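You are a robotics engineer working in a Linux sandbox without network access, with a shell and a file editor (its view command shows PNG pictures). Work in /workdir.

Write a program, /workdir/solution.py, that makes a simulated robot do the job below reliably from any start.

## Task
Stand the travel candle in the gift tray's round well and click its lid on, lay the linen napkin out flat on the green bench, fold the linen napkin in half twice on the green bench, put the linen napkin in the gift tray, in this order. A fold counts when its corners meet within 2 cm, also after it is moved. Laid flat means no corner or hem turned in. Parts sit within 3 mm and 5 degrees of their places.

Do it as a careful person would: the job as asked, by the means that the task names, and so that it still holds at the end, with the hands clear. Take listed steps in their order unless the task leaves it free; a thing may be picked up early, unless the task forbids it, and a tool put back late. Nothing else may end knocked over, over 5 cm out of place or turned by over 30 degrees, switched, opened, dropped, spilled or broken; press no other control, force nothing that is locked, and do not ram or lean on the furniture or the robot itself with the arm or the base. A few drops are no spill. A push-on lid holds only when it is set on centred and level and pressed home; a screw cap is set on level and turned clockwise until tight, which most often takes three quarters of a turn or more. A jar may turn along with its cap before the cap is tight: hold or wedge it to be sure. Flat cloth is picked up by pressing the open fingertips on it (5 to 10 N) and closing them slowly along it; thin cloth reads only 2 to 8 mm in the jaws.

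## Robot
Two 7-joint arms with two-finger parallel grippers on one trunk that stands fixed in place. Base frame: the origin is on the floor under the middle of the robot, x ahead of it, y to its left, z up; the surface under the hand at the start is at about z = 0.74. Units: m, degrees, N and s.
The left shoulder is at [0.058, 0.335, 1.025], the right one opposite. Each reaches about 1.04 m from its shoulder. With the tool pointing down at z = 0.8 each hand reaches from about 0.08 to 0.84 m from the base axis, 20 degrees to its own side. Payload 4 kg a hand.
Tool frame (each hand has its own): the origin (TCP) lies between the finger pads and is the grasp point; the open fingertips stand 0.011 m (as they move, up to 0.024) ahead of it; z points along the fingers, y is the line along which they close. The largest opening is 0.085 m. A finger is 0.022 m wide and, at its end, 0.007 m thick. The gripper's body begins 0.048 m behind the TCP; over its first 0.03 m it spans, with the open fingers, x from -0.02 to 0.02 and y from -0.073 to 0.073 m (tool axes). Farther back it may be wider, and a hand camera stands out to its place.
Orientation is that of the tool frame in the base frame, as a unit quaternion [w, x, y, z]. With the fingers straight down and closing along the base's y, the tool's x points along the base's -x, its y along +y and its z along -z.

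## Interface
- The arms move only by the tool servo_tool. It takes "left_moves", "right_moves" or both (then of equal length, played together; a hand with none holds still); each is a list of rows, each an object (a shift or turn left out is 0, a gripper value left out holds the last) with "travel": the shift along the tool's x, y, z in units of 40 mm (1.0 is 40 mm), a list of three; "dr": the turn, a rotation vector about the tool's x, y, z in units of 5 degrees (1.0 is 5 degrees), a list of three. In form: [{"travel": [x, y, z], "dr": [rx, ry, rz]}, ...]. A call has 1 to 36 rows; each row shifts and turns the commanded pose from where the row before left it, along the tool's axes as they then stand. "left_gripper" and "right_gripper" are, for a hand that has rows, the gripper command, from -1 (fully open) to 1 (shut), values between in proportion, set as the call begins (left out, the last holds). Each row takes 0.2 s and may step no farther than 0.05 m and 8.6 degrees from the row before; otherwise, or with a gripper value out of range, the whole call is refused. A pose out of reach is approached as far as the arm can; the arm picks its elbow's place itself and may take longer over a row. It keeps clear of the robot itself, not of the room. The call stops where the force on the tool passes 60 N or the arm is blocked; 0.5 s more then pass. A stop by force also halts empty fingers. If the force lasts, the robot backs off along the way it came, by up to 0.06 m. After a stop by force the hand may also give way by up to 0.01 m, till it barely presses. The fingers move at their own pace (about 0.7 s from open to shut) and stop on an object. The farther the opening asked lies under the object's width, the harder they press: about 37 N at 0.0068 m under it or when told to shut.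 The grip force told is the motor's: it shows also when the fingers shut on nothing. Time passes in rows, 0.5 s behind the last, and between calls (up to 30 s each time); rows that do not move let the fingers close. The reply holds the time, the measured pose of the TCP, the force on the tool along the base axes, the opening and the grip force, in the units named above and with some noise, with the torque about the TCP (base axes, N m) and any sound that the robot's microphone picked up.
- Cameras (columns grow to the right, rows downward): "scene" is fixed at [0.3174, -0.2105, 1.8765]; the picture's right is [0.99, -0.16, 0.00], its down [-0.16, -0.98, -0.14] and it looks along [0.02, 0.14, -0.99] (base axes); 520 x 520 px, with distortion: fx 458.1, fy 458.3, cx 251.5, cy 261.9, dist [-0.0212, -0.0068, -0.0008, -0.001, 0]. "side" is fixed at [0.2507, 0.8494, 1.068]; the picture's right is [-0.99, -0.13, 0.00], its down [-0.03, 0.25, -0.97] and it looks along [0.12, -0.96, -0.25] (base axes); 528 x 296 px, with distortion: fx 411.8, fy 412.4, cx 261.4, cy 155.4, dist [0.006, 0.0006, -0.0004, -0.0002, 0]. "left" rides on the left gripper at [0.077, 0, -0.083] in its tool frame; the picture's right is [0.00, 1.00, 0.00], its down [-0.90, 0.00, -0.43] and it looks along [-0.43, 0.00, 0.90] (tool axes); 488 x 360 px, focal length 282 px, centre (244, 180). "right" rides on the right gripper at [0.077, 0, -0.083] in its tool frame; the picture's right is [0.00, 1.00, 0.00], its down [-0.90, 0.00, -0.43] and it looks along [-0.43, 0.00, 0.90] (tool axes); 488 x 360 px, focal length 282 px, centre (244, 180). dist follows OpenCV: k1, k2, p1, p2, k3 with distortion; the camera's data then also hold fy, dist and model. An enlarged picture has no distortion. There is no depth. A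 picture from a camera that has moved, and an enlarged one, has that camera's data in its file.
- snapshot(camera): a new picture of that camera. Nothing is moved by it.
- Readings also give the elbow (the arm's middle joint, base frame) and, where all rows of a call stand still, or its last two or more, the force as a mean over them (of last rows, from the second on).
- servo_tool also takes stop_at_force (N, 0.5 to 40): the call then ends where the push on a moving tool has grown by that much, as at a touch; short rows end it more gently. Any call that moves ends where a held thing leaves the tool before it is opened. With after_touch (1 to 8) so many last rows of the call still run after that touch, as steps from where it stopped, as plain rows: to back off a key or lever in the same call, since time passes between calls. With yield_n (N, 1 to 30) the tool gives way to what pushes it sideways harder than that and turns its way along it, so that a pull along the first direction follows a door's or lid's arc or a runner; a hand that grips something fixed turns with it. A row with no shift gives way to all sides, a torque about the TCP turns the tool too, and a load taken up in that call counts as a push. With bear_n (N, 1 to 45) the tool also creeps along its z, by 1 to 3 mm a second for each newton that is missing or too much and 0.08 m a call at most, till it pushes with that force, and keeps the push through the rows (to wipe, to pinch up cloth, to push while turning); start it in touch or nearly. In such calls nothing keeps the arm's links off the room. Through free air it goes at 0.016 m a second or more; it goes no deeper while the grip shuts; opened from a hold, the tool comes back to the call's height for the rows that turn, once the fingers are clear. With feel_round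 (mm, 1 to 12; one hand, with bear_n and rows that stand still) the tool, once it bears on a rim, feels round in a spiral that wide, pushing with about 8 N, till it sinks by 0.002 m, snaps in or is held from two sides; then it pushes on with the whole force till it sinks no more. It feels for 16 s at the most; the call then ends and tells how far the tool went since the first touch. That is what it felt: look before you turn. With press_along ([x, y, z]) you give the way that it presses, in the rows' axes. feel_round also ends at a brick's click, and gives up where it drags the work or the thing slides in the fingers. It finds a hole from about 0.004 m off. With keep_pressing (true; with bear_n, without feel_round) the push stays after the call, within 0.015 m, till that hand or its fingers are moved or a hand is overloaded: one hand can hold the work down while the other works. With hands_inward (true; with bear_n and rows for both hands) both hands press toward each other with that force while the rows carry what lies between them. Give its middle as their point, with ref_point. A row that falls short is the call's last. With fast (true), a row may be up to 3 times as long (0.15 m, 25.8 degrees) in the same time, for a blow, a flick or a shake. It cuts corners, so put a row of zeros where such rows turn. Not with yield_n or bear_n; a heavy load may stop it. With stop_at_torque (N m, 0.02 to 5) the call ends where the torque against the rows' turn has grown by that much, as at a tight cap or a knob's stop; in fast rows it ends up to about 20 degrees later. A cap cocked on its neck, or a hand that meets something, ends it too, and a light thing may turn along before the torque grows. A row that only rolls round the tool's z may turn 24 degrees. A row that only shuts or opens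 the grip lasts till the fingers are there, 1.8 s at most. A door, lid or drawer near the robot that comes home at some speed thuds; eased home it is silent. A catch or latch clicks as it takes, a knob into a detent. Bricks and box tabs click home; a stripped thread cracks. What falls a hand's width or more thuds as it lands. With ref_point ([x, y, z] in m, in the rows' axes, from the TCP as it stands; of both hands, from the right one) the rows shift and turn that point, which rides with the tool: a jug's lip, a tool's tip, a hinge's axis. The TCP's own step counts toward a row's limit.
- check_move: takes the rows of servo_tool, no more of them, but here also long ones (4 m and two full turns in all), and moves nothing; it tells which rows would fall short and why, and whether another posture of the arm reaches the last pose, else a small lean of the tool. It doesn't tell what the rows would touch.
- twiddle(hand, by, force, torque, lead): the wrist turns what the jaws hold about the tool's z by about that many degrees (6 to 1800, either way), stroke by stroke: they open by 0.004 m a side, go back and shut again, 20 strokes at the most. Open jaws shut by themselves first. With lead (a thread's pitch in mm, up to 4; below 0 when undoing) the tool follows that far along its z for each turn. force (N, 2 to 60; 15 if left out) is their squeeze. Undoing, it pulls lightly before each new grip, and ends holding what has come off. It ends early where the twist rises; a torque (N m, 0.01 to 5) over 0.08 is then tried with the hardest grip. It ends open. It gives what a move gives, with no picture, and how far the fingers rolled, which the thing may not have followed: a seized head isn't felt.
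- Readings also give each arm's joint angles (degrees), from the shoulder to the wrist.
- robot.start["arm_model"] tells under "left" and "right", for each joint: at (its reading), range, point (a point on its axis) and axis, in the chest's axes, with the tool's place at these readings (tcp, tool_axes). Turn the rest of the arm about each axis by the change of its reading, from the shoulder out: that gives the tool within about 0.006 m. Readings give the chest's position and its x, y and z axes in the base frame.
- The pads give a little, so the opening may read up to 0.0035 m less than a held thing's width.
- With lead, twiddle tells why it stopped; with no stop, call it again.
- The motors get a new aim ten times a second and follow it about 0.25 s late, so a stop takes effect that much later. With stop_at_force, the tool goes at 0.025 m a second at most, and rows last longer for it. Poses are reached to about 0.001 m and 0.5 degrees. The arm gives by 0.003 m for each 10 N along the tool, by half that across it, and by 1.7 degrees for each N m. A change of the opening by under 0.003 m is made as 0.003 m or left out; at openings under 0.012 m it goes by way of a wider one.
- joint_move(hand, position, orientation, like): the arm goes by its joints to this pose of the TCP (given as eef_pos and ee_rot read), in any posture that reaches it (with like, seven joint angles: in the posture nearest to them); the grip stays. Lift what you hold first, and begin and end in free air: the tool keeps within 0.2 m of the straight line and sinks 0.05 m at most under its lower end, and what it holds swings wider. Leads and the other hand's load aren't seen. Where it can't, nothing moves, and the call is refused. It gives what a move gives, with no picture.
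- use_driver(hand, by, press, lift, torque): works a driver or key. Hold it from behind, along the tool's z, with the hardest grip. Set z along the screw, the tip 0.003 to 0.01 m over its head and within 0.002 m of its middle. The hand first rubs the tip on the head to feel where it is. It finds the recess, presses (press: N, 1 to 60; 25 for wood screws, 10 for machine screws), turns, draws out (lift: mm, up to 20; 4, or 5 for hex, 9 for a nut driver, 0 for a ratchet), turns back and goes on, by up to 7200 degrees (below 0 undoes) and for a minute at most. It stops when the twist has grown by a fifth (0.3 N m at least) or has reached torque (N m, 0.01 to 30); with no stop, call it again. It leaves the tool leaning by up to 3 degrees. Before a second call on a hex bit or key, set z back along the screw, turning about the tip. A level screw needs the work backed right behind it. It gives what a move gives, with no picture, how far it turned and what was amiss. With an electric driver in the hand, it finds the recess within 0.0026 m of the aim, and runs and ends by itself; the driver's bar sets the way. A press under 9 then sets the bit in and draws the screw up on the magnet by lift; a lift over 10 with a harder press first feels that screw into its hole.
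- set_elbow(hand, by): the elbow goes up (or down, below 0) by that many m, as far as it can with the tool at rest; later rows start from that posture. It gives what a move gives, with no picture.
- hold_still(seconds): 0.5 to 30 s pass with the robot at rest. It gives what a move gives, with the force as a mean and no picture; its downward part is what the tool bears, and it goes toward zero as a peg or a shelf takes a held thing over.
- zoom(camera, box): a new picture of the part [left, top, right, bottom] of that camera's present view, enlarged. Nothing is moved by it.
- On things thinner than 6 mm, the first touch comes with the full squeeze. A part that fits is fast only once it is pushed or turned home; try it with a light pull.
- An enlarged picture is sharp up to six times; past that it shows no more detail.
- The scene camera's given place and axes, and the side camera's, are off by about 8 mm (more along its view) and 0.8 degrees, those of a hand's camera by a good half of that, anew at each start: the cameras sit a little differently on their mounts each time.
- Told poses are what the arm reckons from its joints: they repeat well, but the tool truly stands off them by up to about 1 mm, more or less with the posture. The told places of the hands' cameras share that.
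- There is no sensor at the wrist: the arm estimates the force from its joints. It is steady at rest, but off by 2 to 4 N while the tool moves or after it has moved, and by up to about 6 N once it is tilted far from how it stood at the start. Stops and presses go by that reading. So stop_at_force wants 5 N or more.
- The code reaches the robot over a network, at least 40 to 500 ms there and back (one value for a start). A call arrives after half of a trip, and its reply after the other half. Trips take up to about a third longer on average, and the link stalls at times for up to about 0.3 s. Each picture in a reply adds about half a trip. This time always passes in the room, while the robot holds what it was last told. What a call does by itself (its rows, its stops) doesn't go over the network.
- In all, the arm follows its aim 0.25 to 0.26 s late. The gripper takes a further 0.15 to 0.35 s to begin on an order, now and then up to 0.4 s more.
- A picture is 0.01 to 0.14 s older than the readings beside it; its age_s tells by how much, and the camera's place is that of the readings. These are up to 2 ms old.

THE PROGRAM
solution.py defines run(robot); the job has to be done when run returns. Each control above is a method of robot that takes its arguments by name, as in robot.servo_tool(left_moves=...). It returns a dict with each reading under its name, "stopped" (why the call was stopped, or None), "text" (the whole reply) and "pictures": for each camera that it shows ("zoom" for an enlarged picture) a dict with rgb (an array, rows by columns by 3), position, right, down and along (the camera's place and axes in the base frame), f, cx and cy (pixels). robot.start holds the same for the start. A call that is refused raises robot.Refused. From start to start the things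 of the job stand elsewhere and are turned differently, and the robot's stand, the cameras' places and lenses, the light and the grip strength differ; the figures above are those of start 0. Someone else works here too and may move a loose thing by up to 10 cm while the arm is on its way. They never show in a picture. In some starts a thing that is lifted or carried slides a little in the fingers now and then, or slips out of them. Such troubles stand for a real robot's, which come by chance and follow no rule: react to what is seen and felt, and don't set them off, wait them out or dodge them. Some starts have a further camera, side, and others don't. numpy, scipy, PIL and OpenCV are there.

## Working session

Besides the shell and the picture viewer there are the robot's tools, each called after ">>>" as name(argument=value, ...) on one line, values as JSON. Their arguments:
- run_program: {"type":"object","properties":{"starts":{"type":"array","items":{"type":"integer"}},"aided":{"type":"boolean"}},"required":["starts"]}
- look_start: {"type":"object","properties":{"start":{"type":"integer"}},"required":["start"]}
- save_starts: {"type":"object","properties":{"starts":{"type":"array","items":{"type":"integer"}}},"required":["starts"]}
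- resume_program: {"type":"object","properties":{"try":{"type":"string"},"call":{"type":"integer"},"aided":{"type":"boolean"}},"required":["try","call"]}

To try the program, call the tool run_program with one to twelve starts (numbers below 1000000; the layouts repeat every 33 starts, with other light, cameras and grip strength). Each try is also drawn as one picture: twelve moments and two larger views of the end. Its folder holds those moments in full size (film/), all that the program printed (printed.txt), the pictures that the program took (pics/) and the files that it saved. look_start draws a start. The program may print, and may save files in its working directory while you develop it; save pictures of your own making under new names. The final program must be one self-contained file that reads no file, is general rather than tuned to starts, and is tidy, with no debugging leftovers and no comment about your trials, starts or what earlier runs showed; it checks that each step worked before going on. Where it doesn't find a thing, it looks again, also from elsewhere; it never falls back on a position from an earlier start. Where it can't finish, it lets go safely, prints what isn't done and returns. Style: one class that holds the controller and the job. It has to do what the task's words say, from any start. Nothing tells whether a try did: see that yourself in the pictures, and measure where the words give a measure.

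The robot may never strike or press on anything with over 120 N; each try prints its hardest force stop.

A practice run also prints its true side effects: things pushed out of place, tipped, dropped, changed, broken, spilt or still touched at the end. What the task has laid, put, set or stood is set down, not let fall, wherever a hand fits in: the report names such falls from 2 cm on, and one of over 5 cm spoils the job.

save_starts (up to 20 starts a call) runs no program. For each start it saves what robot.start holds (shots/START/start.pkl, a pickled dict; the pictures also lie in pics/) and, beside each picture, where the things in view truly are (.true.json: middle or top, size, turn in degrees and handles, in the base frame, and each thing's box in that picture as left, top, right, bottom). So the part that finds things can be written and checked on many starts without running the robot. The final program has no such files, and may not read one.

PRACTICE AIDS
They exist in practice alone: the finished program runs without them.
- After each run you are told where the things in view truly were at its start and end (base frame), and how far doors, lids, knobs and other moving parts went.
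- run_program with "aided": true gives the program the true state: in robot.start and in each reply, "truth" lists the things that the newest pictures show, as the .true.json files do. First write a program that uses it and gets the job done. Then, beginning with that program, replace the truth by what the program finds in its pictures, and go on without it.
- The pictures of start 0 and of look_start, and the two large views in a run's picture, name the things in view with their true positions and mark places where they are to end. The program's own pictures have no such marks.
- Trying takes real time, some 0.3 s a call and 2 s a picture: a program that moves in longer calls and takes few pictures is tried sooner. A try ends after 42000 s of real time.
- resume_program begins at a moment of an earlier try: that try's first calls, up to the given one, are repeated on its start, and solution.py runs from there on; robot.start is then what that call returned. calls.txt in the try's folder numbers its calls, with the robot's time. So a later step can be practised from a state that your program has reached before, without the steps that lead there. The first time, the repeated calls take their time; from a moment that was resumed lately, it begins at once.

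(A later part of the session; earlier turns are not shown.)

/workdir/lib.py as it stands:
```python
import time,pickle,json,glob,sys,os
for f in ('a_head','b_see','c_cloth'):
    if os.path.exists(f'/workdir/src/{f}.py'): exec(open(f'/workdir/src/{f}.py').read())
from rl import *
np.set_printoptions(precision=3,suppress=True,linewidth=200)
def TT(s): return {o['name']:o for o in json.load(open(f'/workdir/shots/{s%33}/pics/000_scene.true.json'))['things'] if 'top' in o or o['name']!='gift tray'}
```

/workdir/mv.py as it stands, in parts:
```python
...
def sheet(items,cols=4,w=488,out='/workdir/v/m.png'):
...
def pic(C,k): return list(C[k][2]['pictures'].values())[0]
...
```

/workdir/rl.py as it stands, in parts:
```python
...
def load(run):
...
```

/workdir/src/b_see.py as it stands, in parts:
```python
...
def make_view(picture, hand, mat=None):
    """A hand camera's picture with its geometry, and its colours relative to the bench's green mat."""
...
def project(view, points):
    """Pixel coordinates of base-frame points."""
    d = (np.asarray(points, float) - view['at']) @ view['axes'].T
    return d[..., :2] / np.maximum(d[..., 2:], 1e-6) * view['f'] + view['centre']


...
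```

>>> run_program(starts=[66,69,71,72,74,75,76,77,79,82,87,93], aided=true)

```text
start 66: the program ran to its end; ended at 1343 s after 635 calls; force stops 0; side effects: none; picture: runs/020_start66/film.png
truly, at the start (base frame, m): travel candle middle [0.363, 0.326, 0.76], turned 180.0 degrees; travel candle lid middle [0.359, 0.156, 0.746], turned 144.0 degrees; linen napkin middle [0.574, 0.155, 0.767], its own corners [[0.489, 0.206, 0.744], [0.516, 0.095, 0.741], [0.524, 0.097, 0.741], [0.669, 0.236, 0.741]], 20% lying open; green bench top [0.594, -0.1, 0.74], turned -90.0 degrees; gift tray top [0.482, -0.435, 0.745], turned -90.0 degrees; gift tray middle [0.449, -0.435, 0.752], turned -90.0 degrees
truly, at the end (base frame, m): travel candle middle [0.337, -0.437, 0.768], turned -173.0 degrees; travel candle lid middle [0.337, -0.437, 0.784], turned 49.0 degrees; linen napkin middle [0.485, -0.417, 0.749], its own corners [[0.395, -0.349, 0.746], [0.412, -0.331, 0.753], [0.412, -0.332, 0.754], [0.408, -0.345, 0.753]], 27% lying open; green bench top [0.594, -0.1, 0.74], turned -90.0 degrees; gift tray top [0.482, -0.435, 0.745], turned -90.0 degrees; gift tray middle [0.449, -0.436, 0.752], turned -90.0 degrees

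start 69: the program ran to its end; ended at 1295 s after 628 calls; force stops 0; side effects: none; picture: runs/020_start69/film.png
truly, at the start (base frame, m): travel candle middle [0.489, 0.129, 0.76], turned 151.0 degrees; travel candle lid middle [0.388, 0.188, 0.746], turned -138.0 degrees; linen napkin middle [0.648, 0.233, 0.764], its own corners [[0.561, 0.265, 0.746], [0.607, 0.163, 0.741], [0.609, 0.166, 0.773], [0.731, 0.337, 0.741]], 21% lying open; green bench top [0.644, -0.05, 0.74], turned -90.0 degrees; gift tray top [0.532, -0.385, 0.745], turned -90.0 degrees; gift tray middle [0.499, -0.385, 0.752], turned -90.0 degrees
truly, at the end (base frame, m): travel candle middle [0.389, -0.386, 0.768], turned 103.0 degrees; travel candle lid middle [0.389, -0.386, 0.784], turned 168.0 degrees; linen napkin middle [0.507, -0.003, 0.742], its own corners [[0.342, 0.165, 0.741], [0.64, 0.164, 0.741], [0.639, -0.173, 0.741], [0.338, -0.164, 0.741]], 93% lying open; green bench top [0.644, -0.05, 0.74], turned -90.0 degrees; gift tray top [0.532, -0.385, 0.745], turned -90.0 degrees; gift tray middle [0.499, -0.385, 0.752], turned -90.0 degrees
  File "solution.py", line 1484, in run
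    _run(r)
    ~~~~^^^
  File "solution.py", line 1417, in run
    job.pack_napkin()
    ~~~~~~~~~~~~~~~^^
  File "solution.py", line 1296, in pack_napkin
    napkin = self.spread_napkin(napkin)
  File "solution.py", line 1148, in spread_napkin
    raise RuntimeError('the napkin does not come to lie flat')
RuntimeError: the napkin does not come to lie flat

start 71: the program ran to its end; ended at 1251 s after 544 calls; force stops 0; side effects: none; picture: runs/020_start71/film.png
truly, at the start (base frame, m): travel candle middle [0.568, 0.113, 0.76], turned 24.0 degrees; travel candle lid middle [0.422, 0.201, 0.746], turned -15.0 degrees; linen napkin middle [0.697, 0.3, 0.762], its own corners [[0.602, 0.314, 0.753], [0.671, 0.239, 0.741], [0.683, 0.21, 0.792], [0.755, 0.43, 0.746]], 23% lying open; green bench top [0.694, 0.0, 0.74], turned -90.0 degrees; gift tray top [0.582, -0.335, 0.745], turned -90.0 degrees; gift tray middle [0.549, -0.335, 0.752], turned -90.0 degrees
truly, at the end (base frame, m): travel candle middle [0.439, -0.335, 0.768], turned 9.0 degrees; travel candle lid middle [0.439, -0.335, 0.784], turned -62.0 degrees; linen napkin middle [0.596, 0.011, 0.741], its own corners [[0.43, -0.157, 0.741], [0.764, -0.155, 0.743], [0.757, 0.18, 0.741], [0.431, 0.169, 0.746]], 98% lying open; green bench top [0.694, 0.0, 0.74], turned -90.0 degrees; gift tray top [0.582, -0.335, 0.745], turned -90.0 degrees; gift tray middle [0.549, -0.335, 0.752], turned -90.0 degrees
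~~~~~~~~~~~~~~~~~~~~~~~~~~~~~~~~~~~~~~~~~~~^^^^^^^^^^^^^^^^^^^
  File "solution.py", line 1369, in fold_again
    self.fold_once(self.spread_napkin(self.see_napkin())['outline'])
                   ~~~~~~~~~~~~~~~~~~^^^^^^^^^^^^^^^^^^^
  File "solution.py", line 1148, in spread_napkin
    raise RuntimeError('the napkin does not come to lie flat')
RuntimeError: the napkin does not come to lie flat

start 72: the program ran to its end; ended at 1324 s after 638 calls; force stops 0; side effects: none; picture: runs/020_start72/film.png
truly, at the start (base frame, m): travel candle middle [0.356, 0.125, 0.76], turned 0.0 degrees; travel candle lid middle [0.462, 0.41, 0.746], turned -117.0 degrees; linen napkin middle [0.587, 0.197, 0.764], its own corners [[0.507, 0.243, 0.741], [0.527, 0.138, 0.741], [0.529, 0.119, 0.756], [0.693, 0.272, 0.741]], 19% lying open; green bench top [0.644, -0.05, 0.74], turned -90.0 degrees; gift tray top [0.532, -0.385, 0.745], turned -90.0 degrees; gift tray middle [0.499, -0.385, 0.752], turned -90.0 degrees
truly, at the end (base frame, m): travel candle middle [0.389, -0.384, 0.768], turned -49.0 degrees; travel candle lid middle [0.389, -0.384, 0.784], turned -118.0 degrees; linen napkin middle [0.512, -0.366, 0.751], its own corners [[0.43, -0.289, 0.748], [0.429, -0.289, 0.749], [0.425, -0.34, 0.766], [0.43, -0.3, 0.746]], 24% lying open; green bench top [0.644, -0.05, 0.74], turned -90.0 degrees; gift tray top [0.533, -0.385, 0.745], turned -90.0 degrees; gift tray middle [0.5, -0.385, 0.752], turned -90.0 degrees

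start 74: the program ran to its end; ended at 1272 s after 549 calls; force stops 0; side effects: none; picture: runs/020_start74/film.png
truly, at the start (base frame, m): travel candle middle [0.393, 0.324, 0.76], turned -44.0 degrees; travel candle lid middle [0.315, 0.14, 0.746], turned 135.0 degrees; linen napkin middle [0.575, 0.312, 0.767], its own corners [[0.475, 0.339, 0.753], [0.548, 0.241, 0.741], [0.557, 0.236, 0.77], [0.63, 0.429, 0.742]], 19% lying open; green bench top [0.594, 0.0, 0.74], turned -90.0 degrees; gift tray top [0.482, -0.335, 0.745], turned -90.0 degrees; gift tray middle [0.449, -0.335, 0.752], turned -90.0 degrees
truly, at the end (base frame, m): travel candle middle [0.339, -0.334, 0.768], turned -45.0 degrees; travel candle lid middle [0.339, -0.334, 0.784], turned 84.0 degrees; linen napkin middle [0.584, 0.006, 0.741], its own corners [[0.752, -0.162, 0.741], [0.42, -0.16, 0.749], [0.416, 0.173, 0.741], [0.735, 0.16, 0.741]], 100% lying open; green bench top [0.594, 0.0, 0.74], turned -90.0 degrees; gift tray top [0.482, -0.335, 0.745], turned -90.0 degrees; gift tray middle [0.449, -0.335, 0.752], turned -90.0 degrees
  File "solution.py", line 1484, in run
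    _run(r)
    ~~~~^^^
  File "solution.py", line 1417, in run
    job.pack_napkin()
    ~~~~~~~~~~~~~~~^^
  File "solution.py", line 1296, in pack_napkin
    napkin = self.spread_napkin(napkin)
  File "solution.py", line 1148, in spread_napkin
    raise RuntimeError('the napkin does not come to lie flat')
RuntimeError: the napkin does not come to lie flat

start 75: the program ran to its end; ended at 1349 s after 625 calls; force stops 0; side effects: none; picture: runs/020_start75/film.png
truly, at the start (base frame, m): travel candle middle [0.423, 0.282, 0.76], turned 26.0 degrees; travel candle lid middle [0.418, 0.166, 0.746], turned -78.0 degrees; linen napkin middle [0.646, 0.195, 0.762], its own corners [[0.527, 0.219, 0.742], [0.612, 0.135, 0.741], [0.644, 0.094, 0.741], [0.755, 0.31, 0.741]], 27% lying open; green bench top [0.644, -0.05, 0.74], turned -90.0 degrees; gift tray top [0.532, -0.385, 0.745], turned -90.0 degrees; gift tray middle [0.499, -0.385, 0.752], turned -90.0 degrees
truly, at the end (base frame, m): travel candle middle [0.388, -0.386, 0.768], turned 29.0 degrees; travel candle lid middle [0.388, -0.386, 0.784], turned -128.0 degrees; linen napkin middle [0.529, -0.381, 0.748], its own corners [[0.455, -0.296, 0.746], [0.453, -0.315, 0.749], [0.456, -0.291, 0.748], [0.456, -0.292, 0.746]], 26% lying open; green bench top [0.644, -0.05, 0.74], turned -90.0 degrees; gift tray top [0.532, -0.385, 0.745], turned -90.0 degrees; gift tray middle [0.499, -0.385, 0.752], turned -90.0 degrees

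start 76: the program ran to its end; ended at 1306 s after 543 calls; force stops 0; side effects: none; picture: runs/020_start76/film.png
truly, at the start (base frame, m): travel candle middle [0.526, 0.217, 0.76], turned 51.0 degrees; travel candle lid middle [0.473, -0.075, 0.746], turned 43.0 degrees; linen napkin middle [0.704, 0.079, 0.765], its own corners [[0.615, 0.118, 0.763], [0.635, 0.014, 0.741], [0.651, 0.005, 0.741], [0.826, 0.136, 0.741]], 21% lying open; green bench top [0.694, -0.2, 0.74], turned -90.0 degrees; gift tray top [0.582, -0.535, 0.745], turned -90.0 degrees; gift tray middle [0.549, -0.535, 0.752], turned -90.0 degrees
truly, at the end (base frame, m): travel candle middle [0.438, -0.537, 0.768], turned 48.0 degrees; travel candle lid middle [0.438, -0.537, 0.784], turned -12.0 degrees; linen napkin middle [0.685, 0.018, 0.747], its own corners [[0.539, 0.104, 0.741], [0.654, -0.173, 0.741], [0.583, -0.067, 0.741], [0.81, 0.121, 0.741]], 49% lying open; green bench top [0.694, -0.2, 0.74], turned -90.0 degrees; gift tray top [0.581, -0.536, 0.745], turned -90.0 degrees
~~~~~~~~~~~~~~~~~~~~~~~~~~~~~~~~~~~~~~~~~~~^^^^^^^^^^^^^^^^^^^
  File "solution.py", line 1369, in fold_again
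    self.fold_once(self.spread_napkin(self.see_napkin())['outline'])
                   ~~~~~~~~~~~~~~~~~~^^^^^^^^^^^^^^^^^^^
  File "solution.py", line 1148, in spread_napkin
    raise RuntimeError('the napkin does not come to lie flat')
RuntimeError: the napkin does not come to lie flat

start 77: the program ran to its end; ended at 1265 s after 557 calls; force stops 1, the hardest at 70 N; side effects: none; picture: runs/020_start77/film.png
truly, at the start (base frame, m): travel candle middle [0.407, 0.175, 0.76], turned 5.0 degrees; travel candle lid middle [0.37, 0.056, 0.746], turned -171.0 degrees; linen napkin middle [0.612, 0.148, 0.76], its own corners [[0.503, 0.16, 0.741], [0.579, 0.078, 0.741], [0.593, 0.055, 0.744], [0.71, 0.26, 0.741]], 27% lying open; green bench top [0.644, -0.1, 0.74], turned -90.0 degrees; gift tray top [0.532, -0.435, 0.745], turned -90.0 degrees; gift tray middle [0.499, -0.435, 0.752], turned -90.0 degrees
truly, at the end (base frame, m): travel candle middle [0.389, -0.434, 0.768], turned -45.0 degrees; travel candle lid middle [0.389, -0.434, 0.784], turned 140.0 degrees; linen napkin middle [0.66, 0.002, 0.744], its own corners [[0.55, -0.128, 0.741], [0.586, -0.17, 0.745], [0.596, 0.151, 0.741], [0.64, 0.165, 0.741]], 49% lying open; green bench top [0.644, -0.1, 0.74], turned -90.0 degrees; gift tray top [0.532, -0.435, 0.745], turned -90.0 degrees
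~~~~~~~~~~~~~~~~~~~~~~~~~~~~~~~~~~~~~~~~~~~^^^^^^^^^^^^^^^^^^^
  File "solution.py", line 1369, in fold_again
    self.fold_once(self.spread_napkin(self.see_napkin())['outline'])
                   ~~~~~~~~~~~~~~~~~~^^^^^^^^^^^^^^^^^^^
  File "solution.py", line 1148, in spread_napkin
    raise RuntimeError('the napkin does not come to lie flat')
RuntimeError: the napkin does not come to lie flat

start 79: the program ran to its end; ended at 1293 s after 581 calls; force stops 0; side effects: none; picture: runs/020_start79/film.png
truly, at the start (base frame, m): travel candle middle [0.332, -0.015, 0.76], turned -84.0 degrees; travel candle lid middle [0.39, 0.228, 0.746], turned -68.0 degrees; linen napkin middle [0.552, 0.179, 0.763], its own corners [[0.451, 0.208, 0.75], [0.503, 0.11, 0.741], [0.517, 0.117, 0.741], [0.659, 0.268, 0.741]], 21% lying open; green bench top [0.594, -0.1, 0.74], turned -90.0 degrees; gift tray top [0.482, -0.435, 0.745], turned -90.0 degrees; gift tray middle [0.449, -0.435, 0.752], turned -90.0 degrees
truly, at the end (base frame, m): travel candle middle [0.338, -0.434, 0.768], turned -138.0 degrees; travel candle lid middle [0.338, -0.434, 0.784], turned -118.0 degrees; linen napkin middle [0.495, 0.005, 0.743], its own corners [[0.383, -0.119, 0.741], [0.456, 0.175, 0.741], [0.447, 0.164, 0.741], [0.383, -0.127, 0.742]], 47% lying open; green bench top [0.594, -0.1, 0.74], turned -90.0 degrees; gift tray top [0.482, -0.435, 0.745], turned -90.0 degrees; gift tray middle [0.449, -0.435, 0.752], turned -90.0 degrees
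  File "solution.py", line 1484, in run
    _run(r)
    ~~~~^^^
  File "solution.py", line 1417, in run
    job.pack_napkin()
    ~~~~~~~~~~~~~~~^^
  File "solution.py", line 1296, in pack_napkin
    napkin = self.spread_napkin(napkin)
  File "solution.py", line 1148, in spread_napkin
    raise RuntimeError('the napkin does not come to lie flat')
RuntimeError: the napkin does not come to lie flat

start 82: the program ran to its end; ended at 1283 s after 592 calls; force stops 0; side effects: none; picture: runs/020_start82/film.png
truly, at the start (base frame, m): travel candle middle [0.622, 0.247, 0.76], turned 171.0 degrees; travel candle lid middle [0.495, -0.01, 0.746], turned 18.0 degrees; linen napkin middle [0.701, 0.162, 0.763], its own corners [[0.622, 0.193, 0.748], [0.639, 0.092, 0.741], [0.672, 0.086, 0.741], [0.794, 0.272, 0.741]], 22% lying open; green bench top [0.744, -0.15, 0.74], turned -90.0 degrees; gift tray top [0.632, -0.485, 0.745], turned -90.0 degrees; gift tray middle [0.599, -0.485, 0.752], turned -90.0 degrees
truly, at the end (base frame, m): travel candle middle [0.489, -0.484, 0.768], turned 110.0 degrees; travel candle lid middle [0.489, -0.484, 0.784], turned -35.0 degrees; linen napkin middle [0.554, 0.015, 0.744], its own corners [[0.488, -0.069, 0.741], [0.484, -0.066, 0.749], [0.463, -0.059, 0.741], [0.465, -0.051, 0.741]], 27% lying open; green bench top [0.744, -0.15, 0.74], turned -90.0 degrees; gift tray top [0.632, -0.485, 0.745], turned -90.0 degrees
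  File "solution.py", line 1484, in run
    _run(r)
    ~~~~^^^
  File "solution.py", line 1417, in run
    job.pack_napkin()
    ~~~~~~~~~~~~~~~^^
  File "solution.py", line 1296, in pack_napkin
    napkin = self.spread_napkin(napkin)
  File "solution.py", line 1148, in spread_napkin
    raise RuntimeError('the napkin does not come to lie flat')
RuntimeError: the napkin does not come to lie flat

start 87: the program ran to its end; ended at 1293 s after 566 calls; force stops 0; side effects: none; picture: runs/020_start87/film.png
truly, at the start (base frame, m): travel candle middle [0.484, 0.259, 0.76], turned 43.0 degrees; travel candle lid middle [0.41, 0.0, 0.746], turned -78.0 degrees; linen napkin middle [0.599, 0.244, 0.763], its own corners [[0.503, 0.274, 0.74], [0.581, 0.182, 0.741], [0.602, 0.137, 0.742], [0.688, 0.362, 0.741]], 28% lying open; green bench top [0.694, -0.1, 0.74], turned -90.0 degrees; gift tray top [0.582, -0.435, 0.745], turned -90.0 degrees; gift tray middle [0.549, -0.435, 0.752], turned -90.0 degrees
truly, at the end (base frame, m): travel candle middle [0.439, -0.436, 0.768], turned 51.0 degrees; travel candle lid middle [0.439, -0.436, 0.784], turned -127.0 degrees; linen napkin middle [0.482, 0.035, 0.745], its own corners [[0.369, 0.023, 0.741], [0.407, -0.049, 0.741], [0.408, -0.052, 0.746], [0.368, 0.021, 0.748]], 29% lying open; green bench top [0.694, -0.1, 0.74], turned -90.0 degrees; gift tray top [0.582, -0.435, 0.745], turned -90.0 degrees
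  File "solution.py", line 1484, in run
    _run(r)
    ~~~~^^^
  File "solution.py", line 1417, in run
    job.pack_napkin()
    ~~~~~~~~~~~~~~~^^
  File "solution.py", line 1296, in pack_napkin
    napkin = self.spread_napkin(napkin)
  File "solution.py", line 1148, in spread_napkin
    raise RuntimeError('the napkin does not come to lie flat')
RuntimeError: the napkin does not come to lie flat

start 93: the program ran to its end; ended at 1272 s after 618 calls; force stops 0; side effects: none; picture: runs/020_start93/film.png
truly, at the start (base frame, m): travel candle middle [0.377, 0.345, 0.76], turned -57.0 degrees; travel candle lid middle [0.385, 0.047, 0.746], turned -100.0 degrees; linen napkin middle [0.595, 0.286, 0.761], its own corners [[0.486, 0.283, 0.741], [0.572, 0.216, 0.741], [0.586, 0.202, 0.747], [0.645, 0.425, 0.741]], 25% lying open; green bench top [0.644, -0.05, 0.74], turned -90.0 degrees; gift tray top [0.532, -0.385, 0.745], turned -90.0 degrees; gift tray middle [0.499, -0.385, 0.752], turned -90.0 degrees
truly, at the end (base frame, m): travel candle middle [0.388, -0.384, 0.768], turned -59.0 degrees; travel candle lid middle [0.388, -0.384, 0.784], turned -149.0 degrees; linen napkin middle [0.537, -0.002, 0.743], its own corners [[0.508, 0.173, 0.741], [0.506, 0.164, 0.743], [0.417, -0.126, 0.742], [0.415, -0.121, 0.741]], 47% lying open; green bench top [0.644, -0.05, 0.74], turned -90.0 degrees; gift tray top [0.532, -0.385, 0.745], turned -90.0 degrees; gift tray middle [0.499, -0.385, 0.752], turned -90.0 degrees
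  File "solution.py", line 1484, in run
    _run(r)
    ~~~~^^^
  File "solution.py", line 1417, in run
    job.pack_napkin()
    ~~~~~~~~~~~~~~~^^
  File "solution.py", line 1296, in pack_napkin
    napkin = self.spread_napkin(napkin)
  File "solution.py", line 1148, in spread_napkin
    raise RuntimeError('the napkin does not come to lie flat')
RuntimeError: the napkin does not come to lie flat
```

```bash
cd /workdir && ls runs | grep 020 | tr '\n' ' ' && cat > an17.py <<'E'
# two-layer pinch trials: how far each corner is drawn in at the pinch and after the lift
import re,glob,sys,numpy as np,ast,pickle
rows=[]
for f in sorted(sum([glob.glob(f'runs/{a}*/log.txt') for a in sys.argv[1:]],[])):
    cur=None; last=None; pos={}
    for l in open(f):
        if l.startswith('#'): n=int(l.split()[0][1:])
        m=re.search(r'nap (\[\[.*?\]\]) open',l)
        if m: last=np.array(ast.literal_eval(m[1]))
        for h,p in re.findall(r'\| ([lr]) (\[.*?\]) F',l): pos[h]=np.array(ast.literal_eval(p))
        if l.startswith('    LAYOUT'): lay=l.split('LAYOUT')[1].strip()
        if l.startswith('    TRY') and 'final' not in l: cur=dict(run=f[5:16],n=n,v=tuple(l.split()[1:5]),aside=float(l.split()[5]),c0=last,W=[],lay=lay)
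        if cur is None: continue
        if l.startswith('    W '): cur['W'].append(l.split()[-1])
        if 'PINCHED' in l: cur['c1']=last; cur['p']=dict(pos)
        if 'LIFTED' in l: cur['c2']=last; cur['n2']=n; cur['W'].append(l.split()[-1]); rows.append(cur); cur=None
pickle.dump(rows,open('trials.pkl','wb'))
for r in sorted(rows,key=lambda r:r['v']):
    c0=r['c0']; o=np.lexsort((c0[:,2],np.sign(c0[:,1]-c0[:,1].mean()))); u=(c0[o[2]]+c0[o[3]]-c0[o[0]]-c0[o[1]])[:2]; u/=np.linalg.norm(u)
    s=np.array([1,1,-1,-1]); d=lambda c:np.round((c[o]-c0[o])[:,:2]@u*s*1e3).astype(int)
    print(r['run'][9:],'%3d'%r['n'],*r['v'],'%4.1f'%(r['aside']*1e3),d(r['c1']),d(r['c2']),*r['W'][-3:],'|',r['lay'])
E
python an17.py 020 | cut -c1-150
```

```text
020_start66 020_start69 020_start71 020_start72 020_start74 020_start75 020_start76 020_start77 020_start79 020_start82 020_start87 020_start93 66 516 0.046 20 0.004 3 -0.6 [24 20 11 16] [31 26 21 27] 2.3/30 2.3/29 2.3/29 | [1, 15] span 332 top 13
72 274 0.046 20 0.004 3 -1.9 [27 27 16 27] [22 22 28 38] 4.4/0 2.8/26 2.1/26 | [7, 5] span 334 top 8
75 467 0.046 20 0.004 3  1.5 [23 22 15 12] [29 24 18 14] 4.8/12 4.8/12 2.1/44 | [3, 7] span 335 top 9
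76 395 0.046 20 0.004 3  1.3 [23 20 12 12] [30 19 18 16] 6.0/3 2.0/26 2.0/26 | [14, 16] span 327 top 18
77 357 0.046 20 0.004 3 -0.4 [24 25 13 18] [24 25 23 27] 6.0/4 2.7/27 2.4/27 | [4, 5] span 331 top 11
79 438 0.046 20 0.004 3 -1.3 [22 22 15 16] [24 24 28 28] 7.1/11 7.1/11 3.7/26 | [2, 2] span 336 top 8
93 271 0.046 20 0.004 3  1.7 [27 25 17 24] [32 30 29 43] 4.1/22 3.7/22 3.3/22 | [8, 13] span 332 top 10
93 554 0.046 20 0.004 3  1.7 [25 24 16 17] [25 28 16 20] 5.9/8 5.9/8 1.9/22 | [6, 10] span 331 top 10
66 312 0.046 20 0.006 12  1.9 [23 23 14 33] [29 30 23 47] 5.1/7 3.1/26 3.1/26 | [6, 15] span 332 top 15
72 334 0.046 20 0.006 12 -0.0 [20 27 13 33] [23 30 24 46] 6.4/7 2.3/11 2.3/11 | [5, 5] span 332 top 12
75 277 0.046 20 0.006 12  1.8 [25 25 18 21] [27 26 22 25] 4.0/9 4.0/10 2.1/44 | [4, 2] span 336 top 11
75 525 0.046 20 0.006 12  0.5 [28 26 19 17] [30 25 37 30] 3.6/13 3.6/13 3.2/12 | [9, 13] span 332 top 16
76 284 0.046 20 0.006 12 -0.3 [11 16  5 22] [13 23  6 26] 6.0/4 2.0/15 2.0/14 | [6, 5] span 337 top 10
77 254 0.046 20 0.006 12 -1.5 [35 36 14 15] [29 31 25 25] 4.8/0 3.2/28 2.7/27 | [5, 5] span 333 top 11
77 418 0.046 20 0.006 12  0.4 [27 27 10 18] [26 27 20 27] 2.7/27 2.7/27 2.7/26 | [4, 6] span 332 top 11
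79 237 0.046 20 0.006 12  1.2 [23 32 16 18] [26 47 21 23] 7.1/9 7.1/9 5.5/4 | [2, 3] span 334 top 19
79 496 0.046 20 0.006 12 -0.0 [26 27 15 16] [31 32 26 29] 6.4/10 6.4/10 2.8/26 | [3, 2] span 335 top 7
82 459 0.046 20 0.006 12  1.8 [24 26 18 27] [28 30 27 33] 3.2/10 3.2/10 3.2/10 | [8, 9] span 336 top 7
87 452 0.046 20 0.006 12  1.0 [31 30 18 29] [27 26 27 44] 2.3/21 2.3/20 2.3/21 | [7, 5] span 336 top 12
93 451 0.046 20 0.006 12 -1.9 [20 21 18 34] [23 27 29 49] 6.3/5 3.3/22 3.3/22 | [8, 8] span 331 top 8
66 291 0.046 20 0.006 22 -1.4 [21 20 23 36] [27 28 30 44] 5.5/5 3.1/21 3.1/21 | [5, 10] span 333 top 12
66 557 0.046 20 0.006 22  0.5 [10 19 10 17] [10 22  8 25] 5.5/4 2.0/18 2.0/17 | [5, 11] span 332 top 10
72 315 0.046 20 0.006 22  1.0 [29 29 15 19] [26 26 20 24] 6.9/14 6.9/14 4.4/7 | [2, 3] span 331 top 11
75 506 0.046 20 0.006 22  1.6 [32 31 17 15] [30 28 36 31] 3.2/13 3.2/12 3.2/12 | [7, 16] span 334 top 16
76 434 0.046 20 0.006 22  1.5 [25 27 16 32] [28 33 29 47] 14.4/0 3.2/26 3.2/26 | [7, 14] span 333 top 17
77 235 0.046 20 0.006 22 -1.7 [28 21 23 21] [27 23 25 29] 7.7/14 7.7/14 2.7/27 | [11, 12] span 332 top 13
77 399 0.046 20 0.006 22 -0.8 [25 30 17 15] [24 29 28 23] 7.1/8 7.1/8 2.7/27 | [5, 15] span 332 top 13
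79 216 0.046 20 0.006 22 -1.4 [25 24 20 18] [24 27 28 27] 6.4/14 6.4/14 3.2/27 | [5, 7] span 336 top 7
79 477 0.046 20 0.006 22  1.3 [24 25 14 14] [17 24 17 17] 8.0/9 8.0/9 2.1/27 | [2, 2] span 331 top 7
82 245 0.046 20 0.006 22 -0.2 [28 27 16 29] [27 27 19 33] 4.8/4 2.0/26 2.0/26 | [7, 13] span 331 top 17
87 287 0.046 20 0.006 22 -0.4 [27 43 16 15] [28 45 26 26] 5.9/5 4.3/15 4.0/15 | [12, 3] span 333 top 17
93 430 0.046 20 0.006 22 -1.6 [22 23 19 34] [29 30 27 46] 5.9/12 5.9/11 3.7/22 | [4, 6] span 331 top 9
79 281 0.046 35 0.006 12  2.0 [30 29 10  9] [25 25 15 18] 8.0/8 8.0/8 1.6/27 | [10, 7] span 332 top 17
66 474 0.046 8 0.006 12 -0.7 [16 13 15 15] [31 27 27 27] 5.1/6 3.9/21 3.9/21 | [7, 6] span 326 top 10
71 447 0.046 8 0.006 12  1.0 [29 27 19 35] [35 34 34 53] 4.8/5 2.8/44 2.8/44 | [2, 3] span 337 top 10
75 335 0.046 8 0.006 12  0.7 [16 23 15 26] [27 34 34 45] 3.6/13 3.6/12 3.6/11 | [14, 15] span 328 top 18
76 353 0.046 8 0.006 12 -0.5 [19 22 14 14] [27 30 28 28] 5.6/3 2.8/12 2.8/12 | [3, 2] span 331 top 8
77 315 0.046 8 0.006 12 -0.1 [19 23 13 15] [33 36 29 31] 6.0/5 2.7/13 2.7/12 | [3, 12] span 332 top 11
77 479 0.046 8 0.006 12  1.1 [22 22 64 18] [31 33 79 32] 5.6/5 3.2/27 3.2/27 | [6, 4] span 333 top 11
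79 300 0.046 8 0.006 12 -1.4 [41 21 15 18] [52 33 28 31] 5.3/6 3.7/27 3.7/27 | [4, 5] span 332 top 14
82 524 0.046 8 0.006 12  1.9 [21 20 18 21] [31 27 26 32] 13.2/20 13.2/21 13.2/20 | [13, 12] span 335 top 12
87 516 0.046 8 0.006 12 -1.8 [21 21 11 13] [22 27 20 28] 4.9/4 2.0/15 2.0/14 | [3, 6] span 333 top 8
93 230 0.046 8 0.006 12  0.9 [26 22  1 14] [34 29 11 27] 1.9/22 1.9/22 1.9/22 | [4, 7] span 333 top 10
93 512 0.046 8 0.006 12 -1.6 [19 25 14 17] [25 31 17 28] 5.6/3 2.2/8 2.2/8 | [7, 7] span 334 top 20
66 270 0.058 20 0.006 12  0.8 [27 27 17 33] [32 32 27 45] 10.1/11 3.5/29 3.1/28 | [3, 8] span 336 top 10
66 537 0.058 20 0.006 12 -1.7 [34 37 19 29] [37 39 35 42] 4.3/11 3.1/28 2.7/28 | [3, 8] span 334 top 10
72 294 0.058 20 0.006 12  0.9 [34 35 32 30] [31 33 39 37] 3.2/27 3.2/27 2.8/27 | [2, 7] span 333 top 14
75 486 0.058 20 0.006 12  1.3 [26 27 26 17] [26 26 41 29] 4.8/13 4.8/13 3.6/7 | [3, 6] span 335 top 10
76 414 0.058 20 0.006 12 -0.1 [28 29 23 23] [22 23 32 27] 12.0/26 12.0/26 11.6/26 | [8, 13] span 331 top 17
77 214 0.058 20 0.006 12 -0.7 [34 46 19 19] [33 45 28 28] 6.0/4 2.7/26 2.7/27 | [4, 3] span 337 top 12
79 457 0.058 20 0.006 12 -0.5 [31 32 18 20] [38 44 26 29] 7.6/9 7.6/8 3.2/27 | [2, 2] span 334 top 7
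82 219 0.058 20 0.006 12  2.0 [25 25 20 25] [22 33 19 38] 12.0/16 12.0/16 2.4/3 | [2, 3] span 336 top 10
93 409 0.058 20 0.006 12  1.8 [28 31 21 20] [22 25 27 30] 13.3/16 13.3/16 12.9/14 | [6, 6] span 335 top 8
93 573 0.058 20 0.006 12 -1.6 [28 30 16 27] [37 40 37 52] 8.9/9 8.9/9 3.3/22 | [4, 4] span 329 top 9
66 433 0.085 8 0.006 12  0.2 [39 35 30 33] [59 54 43 46] 12.9/24 12.5/26 3.1/29 | [8, 8] span 336 top 13
72 536 0.085 8 0.006 12 -1.0 [34 34 34 35] [43 44 51 52] 3.2/7 2.8/25 2.8/25 | [9, 2] span 336 top 8
75 298 0.085 8 0.006 12 -0.9 [38 38 37 55] [44 46 53 69] 3.6/8 3.6/8 3.6/7 | [5, 12] span 331 top 12
75 544 0.085 8 0.006 12  0.9 [38 37 33 35] [43 42 47 47] 12.0/32 12.0/32 12.0/32 | [9, 15] span 332 top 17
76 314 0.085 8 0.006 12 -1.4 [34 35 37 36] [47 48 53 52] 6.0/2 3.6/26 3.2/26 | [7, 16] span 334 top 17
77 274 0.085 8 0.006 12 -0.0 [39 38 37 40] [48 48 49 53] 4.8/23 4.8/23 4.1/21 | [5, 5] span 332 top 10
77 439 0.085 8 0.006 12  0.7 [40 41 31 44] [49 51 55 73] 6.8/4 4.8/27 3.6/26 | [5, 2] span 331 top 11
79 259 0.085 8 0.006 12 -0.8 [41 41 34 34] [61 60 45 49] 7.1/8 7.1/9 3.2/26 | [16, 6] span 333 top 20
79 517 0.085 8 0.006 12  0.6 [42 44 35 39] [48 51 46 57] 7.1/11 6.9/10 3.2/27 | [2, 4] span 331 top 8
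82 483 0.085 8 0.006 12 -1.4 [37 45 38 42] [45 52 52 65] 7.2/10 7.2/9 3.2/26 | [9, 9] span 335 top 8
87 475 0.085 8 0.006 12  0.6 [35 37 38 37] [48 52 64 63] 7.6/8 7.6/8 3.2/21 | [5, 14] span 333 top 17
93 473 0.085 8 0.006 12 -1.9 [37 41 37 39] [42 46 54 60] 7.0/7 7.0/7 7.0/8 | [8, 16] span 329 top 15
```

```bash
cd /workdir && cat > an17.py <<'E'
# two-layer pinch trials: corners' places along the hem from the hem hand (bottom-, top-, bottom+, top+)
import re,glob,sys,numpy as np,ast,pickle
rows=[]
for f in sorted(sum([glob.glob(f'runs/{a}*/log.txt') for a in sys.argv[1:]],[])):
    cur=None; last=None; pos={}
    for l in open(f):
        if l.startswith('#'): n=int(l.split()[0][1:])
        m=re.search(r'nap (\[\[.*?\]\]) open',l)
        if m: last=np.array(ast.literal_eval(m[1]))
        for h,p in re.findall(r'\| ([lr]) (\[.*?\]) F',l): pos[h]=np.array(ast.literal_eval(p))
        m=re.match(r'\s+STATE \[(\d+), (\d+)\]',l)
        if m and int(m[1])>325: o=np.lexsort((-last[:,0],np.sign(last[:,1]-last[:,1].mean()))); k=0
        if l.startswith('    TRY') and 'final' not in l: cur=dict(run=f[5:16],n=n,v=tuple(l.split()[1:5]),aside=float(l.split()[5]),c0=last[o],W=[],k=k); k+=1
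        if cur is None: continue
        if l.startswith('    W '): cur['W'].append(l.split()[-1])
        if 'PINCHED' in l: cur['c1']=last[o]; cur['p']=dict(pos)
        if 'LIFTED' in l: cur['c2']=last[o]; cur['n2']=n; cur['W'].append(l.split()[-1]); rows.append(cur); cur=None
pickle.dump(rows,open('trials.pkl','wb'))
for r in sorted(rows,key=lambda r:(r['v'],r['k'])):
    v=(r['p']['l']-r['p']['r'])[:2]; v/=np.linalg.norm(v); u=np.array([-v[1],v[0]])
    d=lambda c:' '.join('%3d'%x for x in np.abs((c-r['p']['r'])[:,:2]@u*1e3))
    g=lambda c:'%2d %2d'%(np.linalg.norm(c[0]-c[1])*1e3,np.linalg.norm(c[2]-c[3])*1e3)
    print(r['run'][9:],'%3d k%d'%(r['n'],r['k']),*r['v'],'|',d(r['c0']),'|',d(r['c1']),'|',d(r['c2']),'|',g(r['c1']),g(r['c2']),r['W'][-1])
E
python an17.py 020 | sed 's/0\.0//g' | cut -c1-150
```

```text
72 274 k1 46 20 04 3 | 173 167 160 165 | 147 141 144 138 | 151 145 132 126 |  6 10  6  9 2.1/26
75 467 k1 46 20 04 3 | 168 171 167 161 | 147 149 155 146 | 145 143 153 143 |  2 10  3 12 2.1/44
79 438 k1 46 20 04 3 | 170 169 165 165 | 148 147 150 150 | 146 145 137 137 |  1  1  1  1 3.7/26
93 271 k3 46 20 04 3 | 169 177 164 151 | 145 150 147 127 | 140 145 134 108 |  5 20  5 26 3.3/22
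66 516 k4 46 20 04 3 | 168 169 161 165 | 148 145 150 149 | 142 138 139 138 |  4  8  4  8 2.3/29
76 395 k5 46 20 04 3 | 160 170 167 154 | 140 148 154 142 | 140 141 151 136 | 11 15  4 17 2.0/26
77 357 k7 46 20 04 3 | 170 170 159 161 | 146 145 146 143 | 147 145 136 133 |  4  4  4  3 2.4/27
93 554 k7 46 20 04 3 | 166 172 166 156 | 142 149 150 140 | 141 144 150 137 |  7 10  3 13 1.9/22
75 277 k0 46 20 06 12 | 173 172 161 163 | 148 147 143 142 | 146 146 139 138 |  3  1  3  1 2.1/44
76 284 k0 46 20 06 12 | 171 167 166 168 | 160 151 161 146 | 158 144 160 142 |  9 21 15 26 2.0/14
82 459 k0 46 20 06 12 | 169 176 165 159 | 146 151 148 133 | 142 147 138 126 |  5 17  5 13 3.2/10
87 452 k0 46 20 06 12 | 174 169 162 165 | 143 139 144 136 | 147 143 135 120 |  5 11  5 18 2.3/21
79 237 k1 46 20 06 12 | 173 172 160 160 | 150 140 145 144 | 147 125 140 138 | 10  3 23  3 5.5/4
66 312 k2 46 20 06 12 | 167 173 160 161 | 144 150 146 128 | 138 143 137 114 |  6 18  5 23 3.1/26
77 254 k2 46 20 06 12 | 172 170 159 162 | 138 135 146 147 | 144 140 135 137 |  5  5  6  4 2.7/27
93 451 k2 46 20 06 12 | 163 171 166 159 | 143 150 148 125 | 140 144 138 109 |  7 23  4 28 3.3/22
72 334 k4 46 20 06 12 | 168 172 162 158 | 148 145 149 124 | 145 142 139 111 |  4 29  3 33 2.3/11
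75 525 k4 46 20 06 12 | 168 177 164 152 | 142 149 148 133 | 143 147 134 115 |  8 14  4 20 3.2/12
79 496 k4 46 20 06 12 | 173 172 162 160 | 146 146 147 144 | 142 140 136 132 |  1  3  3  4 2.8/26
77 418 k10 46 20 06 12 | 172 173 158 159 | 144 145 148 142 | 146 146 138 132 |  5  6  5  6 2.7/26
79 216 k0 46 20 06 22 | 168 170 168 164 | 143 146 148 146 | 144 143 140 137 |  4  3  1  4 3.2/27
66 291 k1 46 20 06 22 | 162 167 171 164 | 141 147 148 128 | 135 139 141 120 |  6 21  4 21 3.1/21
77 235 k1 46 20 06 22 | 169 161 161 171 | 141 139 139 150 | 142 137 137 142 |  5 13  6  5 2.7/27
82 245 k1 46 20 06 22 | 167 171 164 158 | 139 144 149 129 | 140 144 146 125 |  5 23  4 24 2.0/26
87 287 k1 46 20 06 22 | 173 170 161 160 | 146 127 146 146 | 146 125 135 134 | 27  1 27  2 4.0/15
93 430 k1 46 20 06 22 | 163 167 166 164 | 141 144 148 130 | 134 137 140 117 |  3 18  3 22 3.7/22
72 315 k3 46 20 06 22 | 173 171 157 158 | 144 142 142 139 | 147 144 138 134 |  3  5  3  5 4.4/7
75 506 k3 46 20 06 22 | 174 181 162 147 | 144 150 148 131 | 146 151 130 111 |  6 17  5 19 3.2/12
79 477 k3 46 20 06 22 | 173 174 157 155 | 149 149 144 142 | 155 150 140 138 |  1  2  6  2 2.1/27
66 557 k6 46 20 06 22 | 170 165 159 167 | 160 146 150 150 | 160 143 152 143 | 15  4 18 10 2.0/17
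76 434 k7 46 20 06 22 | 170 177 164 153 | 145 150 149 121 | 142 144 135 106 |  5 32  2 32 3.2/26
77 399 k9 46 20 06 22 | 168 167 159 167 | 144 137 145 150 | 145 138 137 139 |  7 12  8  6 2.7/27
79 281 k3 46 35 06 12 | 182 173 150 155 | 153 143 141 147 | 157 148 135 138 | 11  6 10  3 1.6/27
71 447 k0 46 8 06 12 | 171 170 166 165 | 142 143 147 129 | 136 136 131 111 |  1 20  1 25 2.8/44
93 230 k1 46 8 06 12 | 166 170 166 162 | 144 145 166 147 | 137 137 156 135 |  3 19  3 22 1.9/22
66 474 k2 46 8 06 12 | 161 168 162 160 | 147 151 147 145 | 133 136 135 133 |  4  7  3  7 3.9/21
75 335 k3 46 8 06 12 | 158 172 168 155 | 142 149 153 129 | 131 138 134 110 |  7 27  7 26 3.6/11
76 353 k3 46 8 06 12 | 165 168 164 162 | 146 147 150 148 | 138 139 137 135 |  1  2  2  2 2.8/12
82 524 k3 46 8 06 12 | 163 176 170 159 | 143 155 152 138 | 136 145 144 127 | 12 15  9 17 13.2/20
87 516 k3 46 8 06 12 | 166 168 167 163 | 145 147 156 150 | 144 141 147 135 |  2  7  5 13 2.0/14
79 300 k4 46 8 06 12 | 170 166 161 165 | 149 126 146 147 | 137 115 133 133 | 26  3 25  3 3.7/27
77 315 k5 46 8 06 12 | 167 167 161 167 | 149 145 148 152 | 135 132 132 135 |  4  6  4  6 2.7/12
93 512 k5 46 8 06 12 | 162 169 171 163 | 144 144 157 147 | 138 138 153 135 |  1 10  1 18 2.2/8
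77 479 k13 46 8 06 12 | 165 170 166 162 | 144 149 148  98 | 135 138 134  83 |  6 56  5 56 3.2/27
66 270 k0 58 20 06 12 | 172 173 162 163 | 145 146 145 130 | 140 141 135 118 |  2 15  2 17 3.1/28
77 214 k0 58 20 06 12 | 174 172 160 163 | 141 127 142 145 | 142 128 132 135 | 14  3 15  3 2.7/27
82 219 k0 58 20 06 12 | 170 171 164 164 | 145 146 144 139 | 148 138 145 125 |  1  5 13 24 2.4/3
93 409 k0 58 20 06 12 | 170 176 164 158 | 142 145 143 138 | 148 151 137 128 |  3  5  3  9 12.9/14
72 294 k2 58 20 06 12 | 173 173 159 157 | 140 138 128 128 | 143 140 120 120 |  3  4  4  4 2.8/27
75 486 k2 58 20 06 12 | 172 172 164 160 | 145 144 147 133 | 145 145 135 118 |  2 15  1 17 3.6/7
79 457 k2 58 20 06 12 | 171 170 162 163 | 140 138 144 143 | 133 126 137 135 |  2  1  7  2 3.2/27
66 537 k5 58 20 06 12 | 173 169 160 164 | 139 133 141 135 | 136 130 125 121 |  6  6  6  4 2.7/28
76 414 k6 58 20 06 12 | 166 172 166 155 | 137 143 143 132 | 143 148 140 123 |  8 12  7 18 11.6/26
93 573 k8 58 20 06 12 | 166 170 162 158 | 138 140 146 131 | 129 131 124 105 |  2 15  1 18 3.3/22
66 433 k0 85 8 06 12 | 166 174 167 161 | 131 136 138 129 | 113 116 125 116 |  4 11  4 11 3.1/29
72 536 k0 85 8 06 12 | 171 166 165 167 | 136 131 132 133 | 128 122 114 115 |  9  2  8  2 2.8/25
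75 298 k1 85 8 06 12 | 165 166 161 167 | 127 128 124 111 | 121 120 108  97 |  3 13  4 13 3.6/7
76 314 k1 85 8 06 12 | 166 168 169 163 | 132 132 133 126 | 119 120 117 110 |  2 13  2 13 3.2/26
82 483 k1 85 8 06 12 | 164 173 168 162 | 127 128 130 120 | 119 121 116  96 |  6 12  6 19 3.2/26
87 475 k1 85 8 06 12 | 168 173 167 157 | 133 136 129 120 | 120 121 104  94 |  3 12  3 11 3.2/21
79 259 k2 85 8 06 12 | 172 160 164 169 | 130 119 129 135 | 112  98 119 120 | 12  6 14  4 3.2/26
77 274 k3 85 8 06 12 | 168 166 163 165 | 129 128 126 125 | 120 118 114 112 |  5  1  5  2 4.1/21
93 473 k3 85 8 06 12 | 161 169 170 155 | 124 128 134 116 | 119 123 116  95 |  4 17  4 20 7.0/8
75 544 k5 85 8 06 12 | 167 174 167 153 | 130 136 132 121 | 124 131 120 106 |  8 13  8 14 12.0/32
79 517 k5 85 8 06 12 | 167 169 163 159 | 126 126 128 120 | 120 119 117 102 |  1  9  1 16 3.2/27
77 439 k11 85 8 06 12 | 168 171 161 160 | 128 131 130 116 | 119 121 106  86 |  4 16  4 20 3.6/26
```

```bash
cd /workdir && for r in runs/020*; do echo -n "$(basename $r): "; awk '/ t=/{match($0,/ t=[0-9.]+/); t=int(substr($0,RSTART+3,RLENGTH-3))} /^    (VARIANT|FLAT|SPOILT|LOST|EMPTY)/{printf "%s@%d ", substr($1,1,3), t} /^    TRY/{printf "T"} /^    half/{printf "h"} /^    DRAW/{printf "d%s",$2} ' $r/log.txt; echo; done; grep -h "^    W" runs/020*/log.txt | awk '{if($2=="again")a++; else if ($2!="scoop") n++} END{print n/2,a}'
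```

```text
020_start66: VAR@204 hhhhhhFLA@575 TTTSPO@728 hhd2TTEMP@996 TTEMP@1095 TTTT
020_start69: VAR@150 hhhhhd2d0hd2d0hd2d0hd2d0hd2d0hd2d0hd2d0hd2d0hd2d0h
020_start71: VAR@192 EMP@241 hhhhd0FLA@581 SPO@631 hEMP@719 hhhhd0TSPO@1099 hhd2
020_start72: VAR@149 hhhhhd2FLA@471 TEMP@556 TTTTSPO@705 hhhhhhTTEMP@1183 T
020_start74: VAR@154 hhEMP@329 hhhhhd0hd0hd0hd0hhhh
020_start75: VAR@169 hhhhhhhd2FLA@616 TTTEMP@744 TSPO@806 hhd2TEMP@1035 TTTTTT
020_start76: VAR@235 hhhhhhFLA@670 TTTEMP@837 TTEMP@940 TTTSPO@1070 hhh
020_start77: VAR@157 hhd2hd0FLA@485 TTTTTEMP@702 TTEMP@808 TTEMP@895 TTTTEMP@1061 TSPO@1135 hEMP@1244 
020_start79: VAR@183 hhhhd0FLA@487 TTTTTSPO@738 hhd2TEMP@991 TTTTTTEMP@1201 TEMP@1271 
020_start82: VAR@193 hhhd0FLA@431 TTSPO@546 hhhhhhd2TTTEMP@1114 TTEMP@1203 T
020_start87: VAR@187 hhhd0d1hFLA@546 TEMP@627 TSPO@696 hhhhd2TTTEMP@1167 TT
020_start93: VAR@156 hhhd0FLA@402 TEMP@477 TTEMP@566 TSPO@621 hhhd0TTTTTEMP@1033 TTEMP@1125 TTTEMP@1253 
227.5 114
```

```bash
cd /workdir && cat > t5.py <<'E'
import sys,pickle
from cv import *
rows=pickle.load(open('trials.pkl','rb')); items=[]
for a in sys.argv[1:]:
    s,n=a.split(':'); r=[r for r in rows if r['run'].endswith(s) and r['n']==int(n)][0]; run='020_start'+s; C=load(run)
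    ks=[k for k in range(r['n'],r['n2']+1) if C[k][0]=='snapshot']
    for k,c in zip(ks,('c1','c2')):
        p=pic(C,k); im=np.clip(p['rgb']*(230/np.percentile(p['rgb'],99.5)),0,255).astype(np.uint8)
        v=make_view(p,'right')
        for i,uv in enumerate(project(v,r[c])):
            cv2.circle(im,tuple(np.clip(uv,0,(487,359)).astype(int)),4,(0,0,255) if i%2==0 else (255,255,0),1)
        items.append((f"{s}#{k} {' '.join(r['v'])}",im))
    print(a,np.round((r['c2']-r['p']['r']*[1,1,0]-[0,0,.74])*1e3).astype(int).tolist())
sheet(items,4,440)
E
python t5.py 71:447 82:459 66:270 77:214 76:353 75:277 76:284 87:475
```

```text
71:447 [[-22, -136, 1], [-21, -136, 1], [-26, 133, 7], [-41, 113, 2]]
82:459 [[-23, -141, 1], [-26, -146, 2], [-20, 140, 1], [-25, 128, 5]]
66:270 [[-10, -140, 1], [-10, -141, 3], [-19, 136, 1], [-21, 119, 4]]
77:214 [[-27, -141, 1], [-32, -127, 4], [-22, 134, 1], [-23, 137, 2]]
76:353 [[-33, -136, 1], [-35, -136, 2], [1, 138, 1], [0, 136, 1]]
75:277 [[-19, -146, 1], [-22, -146, 3], [-20, 140, 1], [-20, 139, 2]]
76:284 [[-12, -158, 1], [-19, -144, 3], [0, 161, 1], [-20, 143, 1]]
87:475 [[-6, -120, 1], [-8, -121, 3], [-24, 104, 2], [-29, 94, 6]]
```

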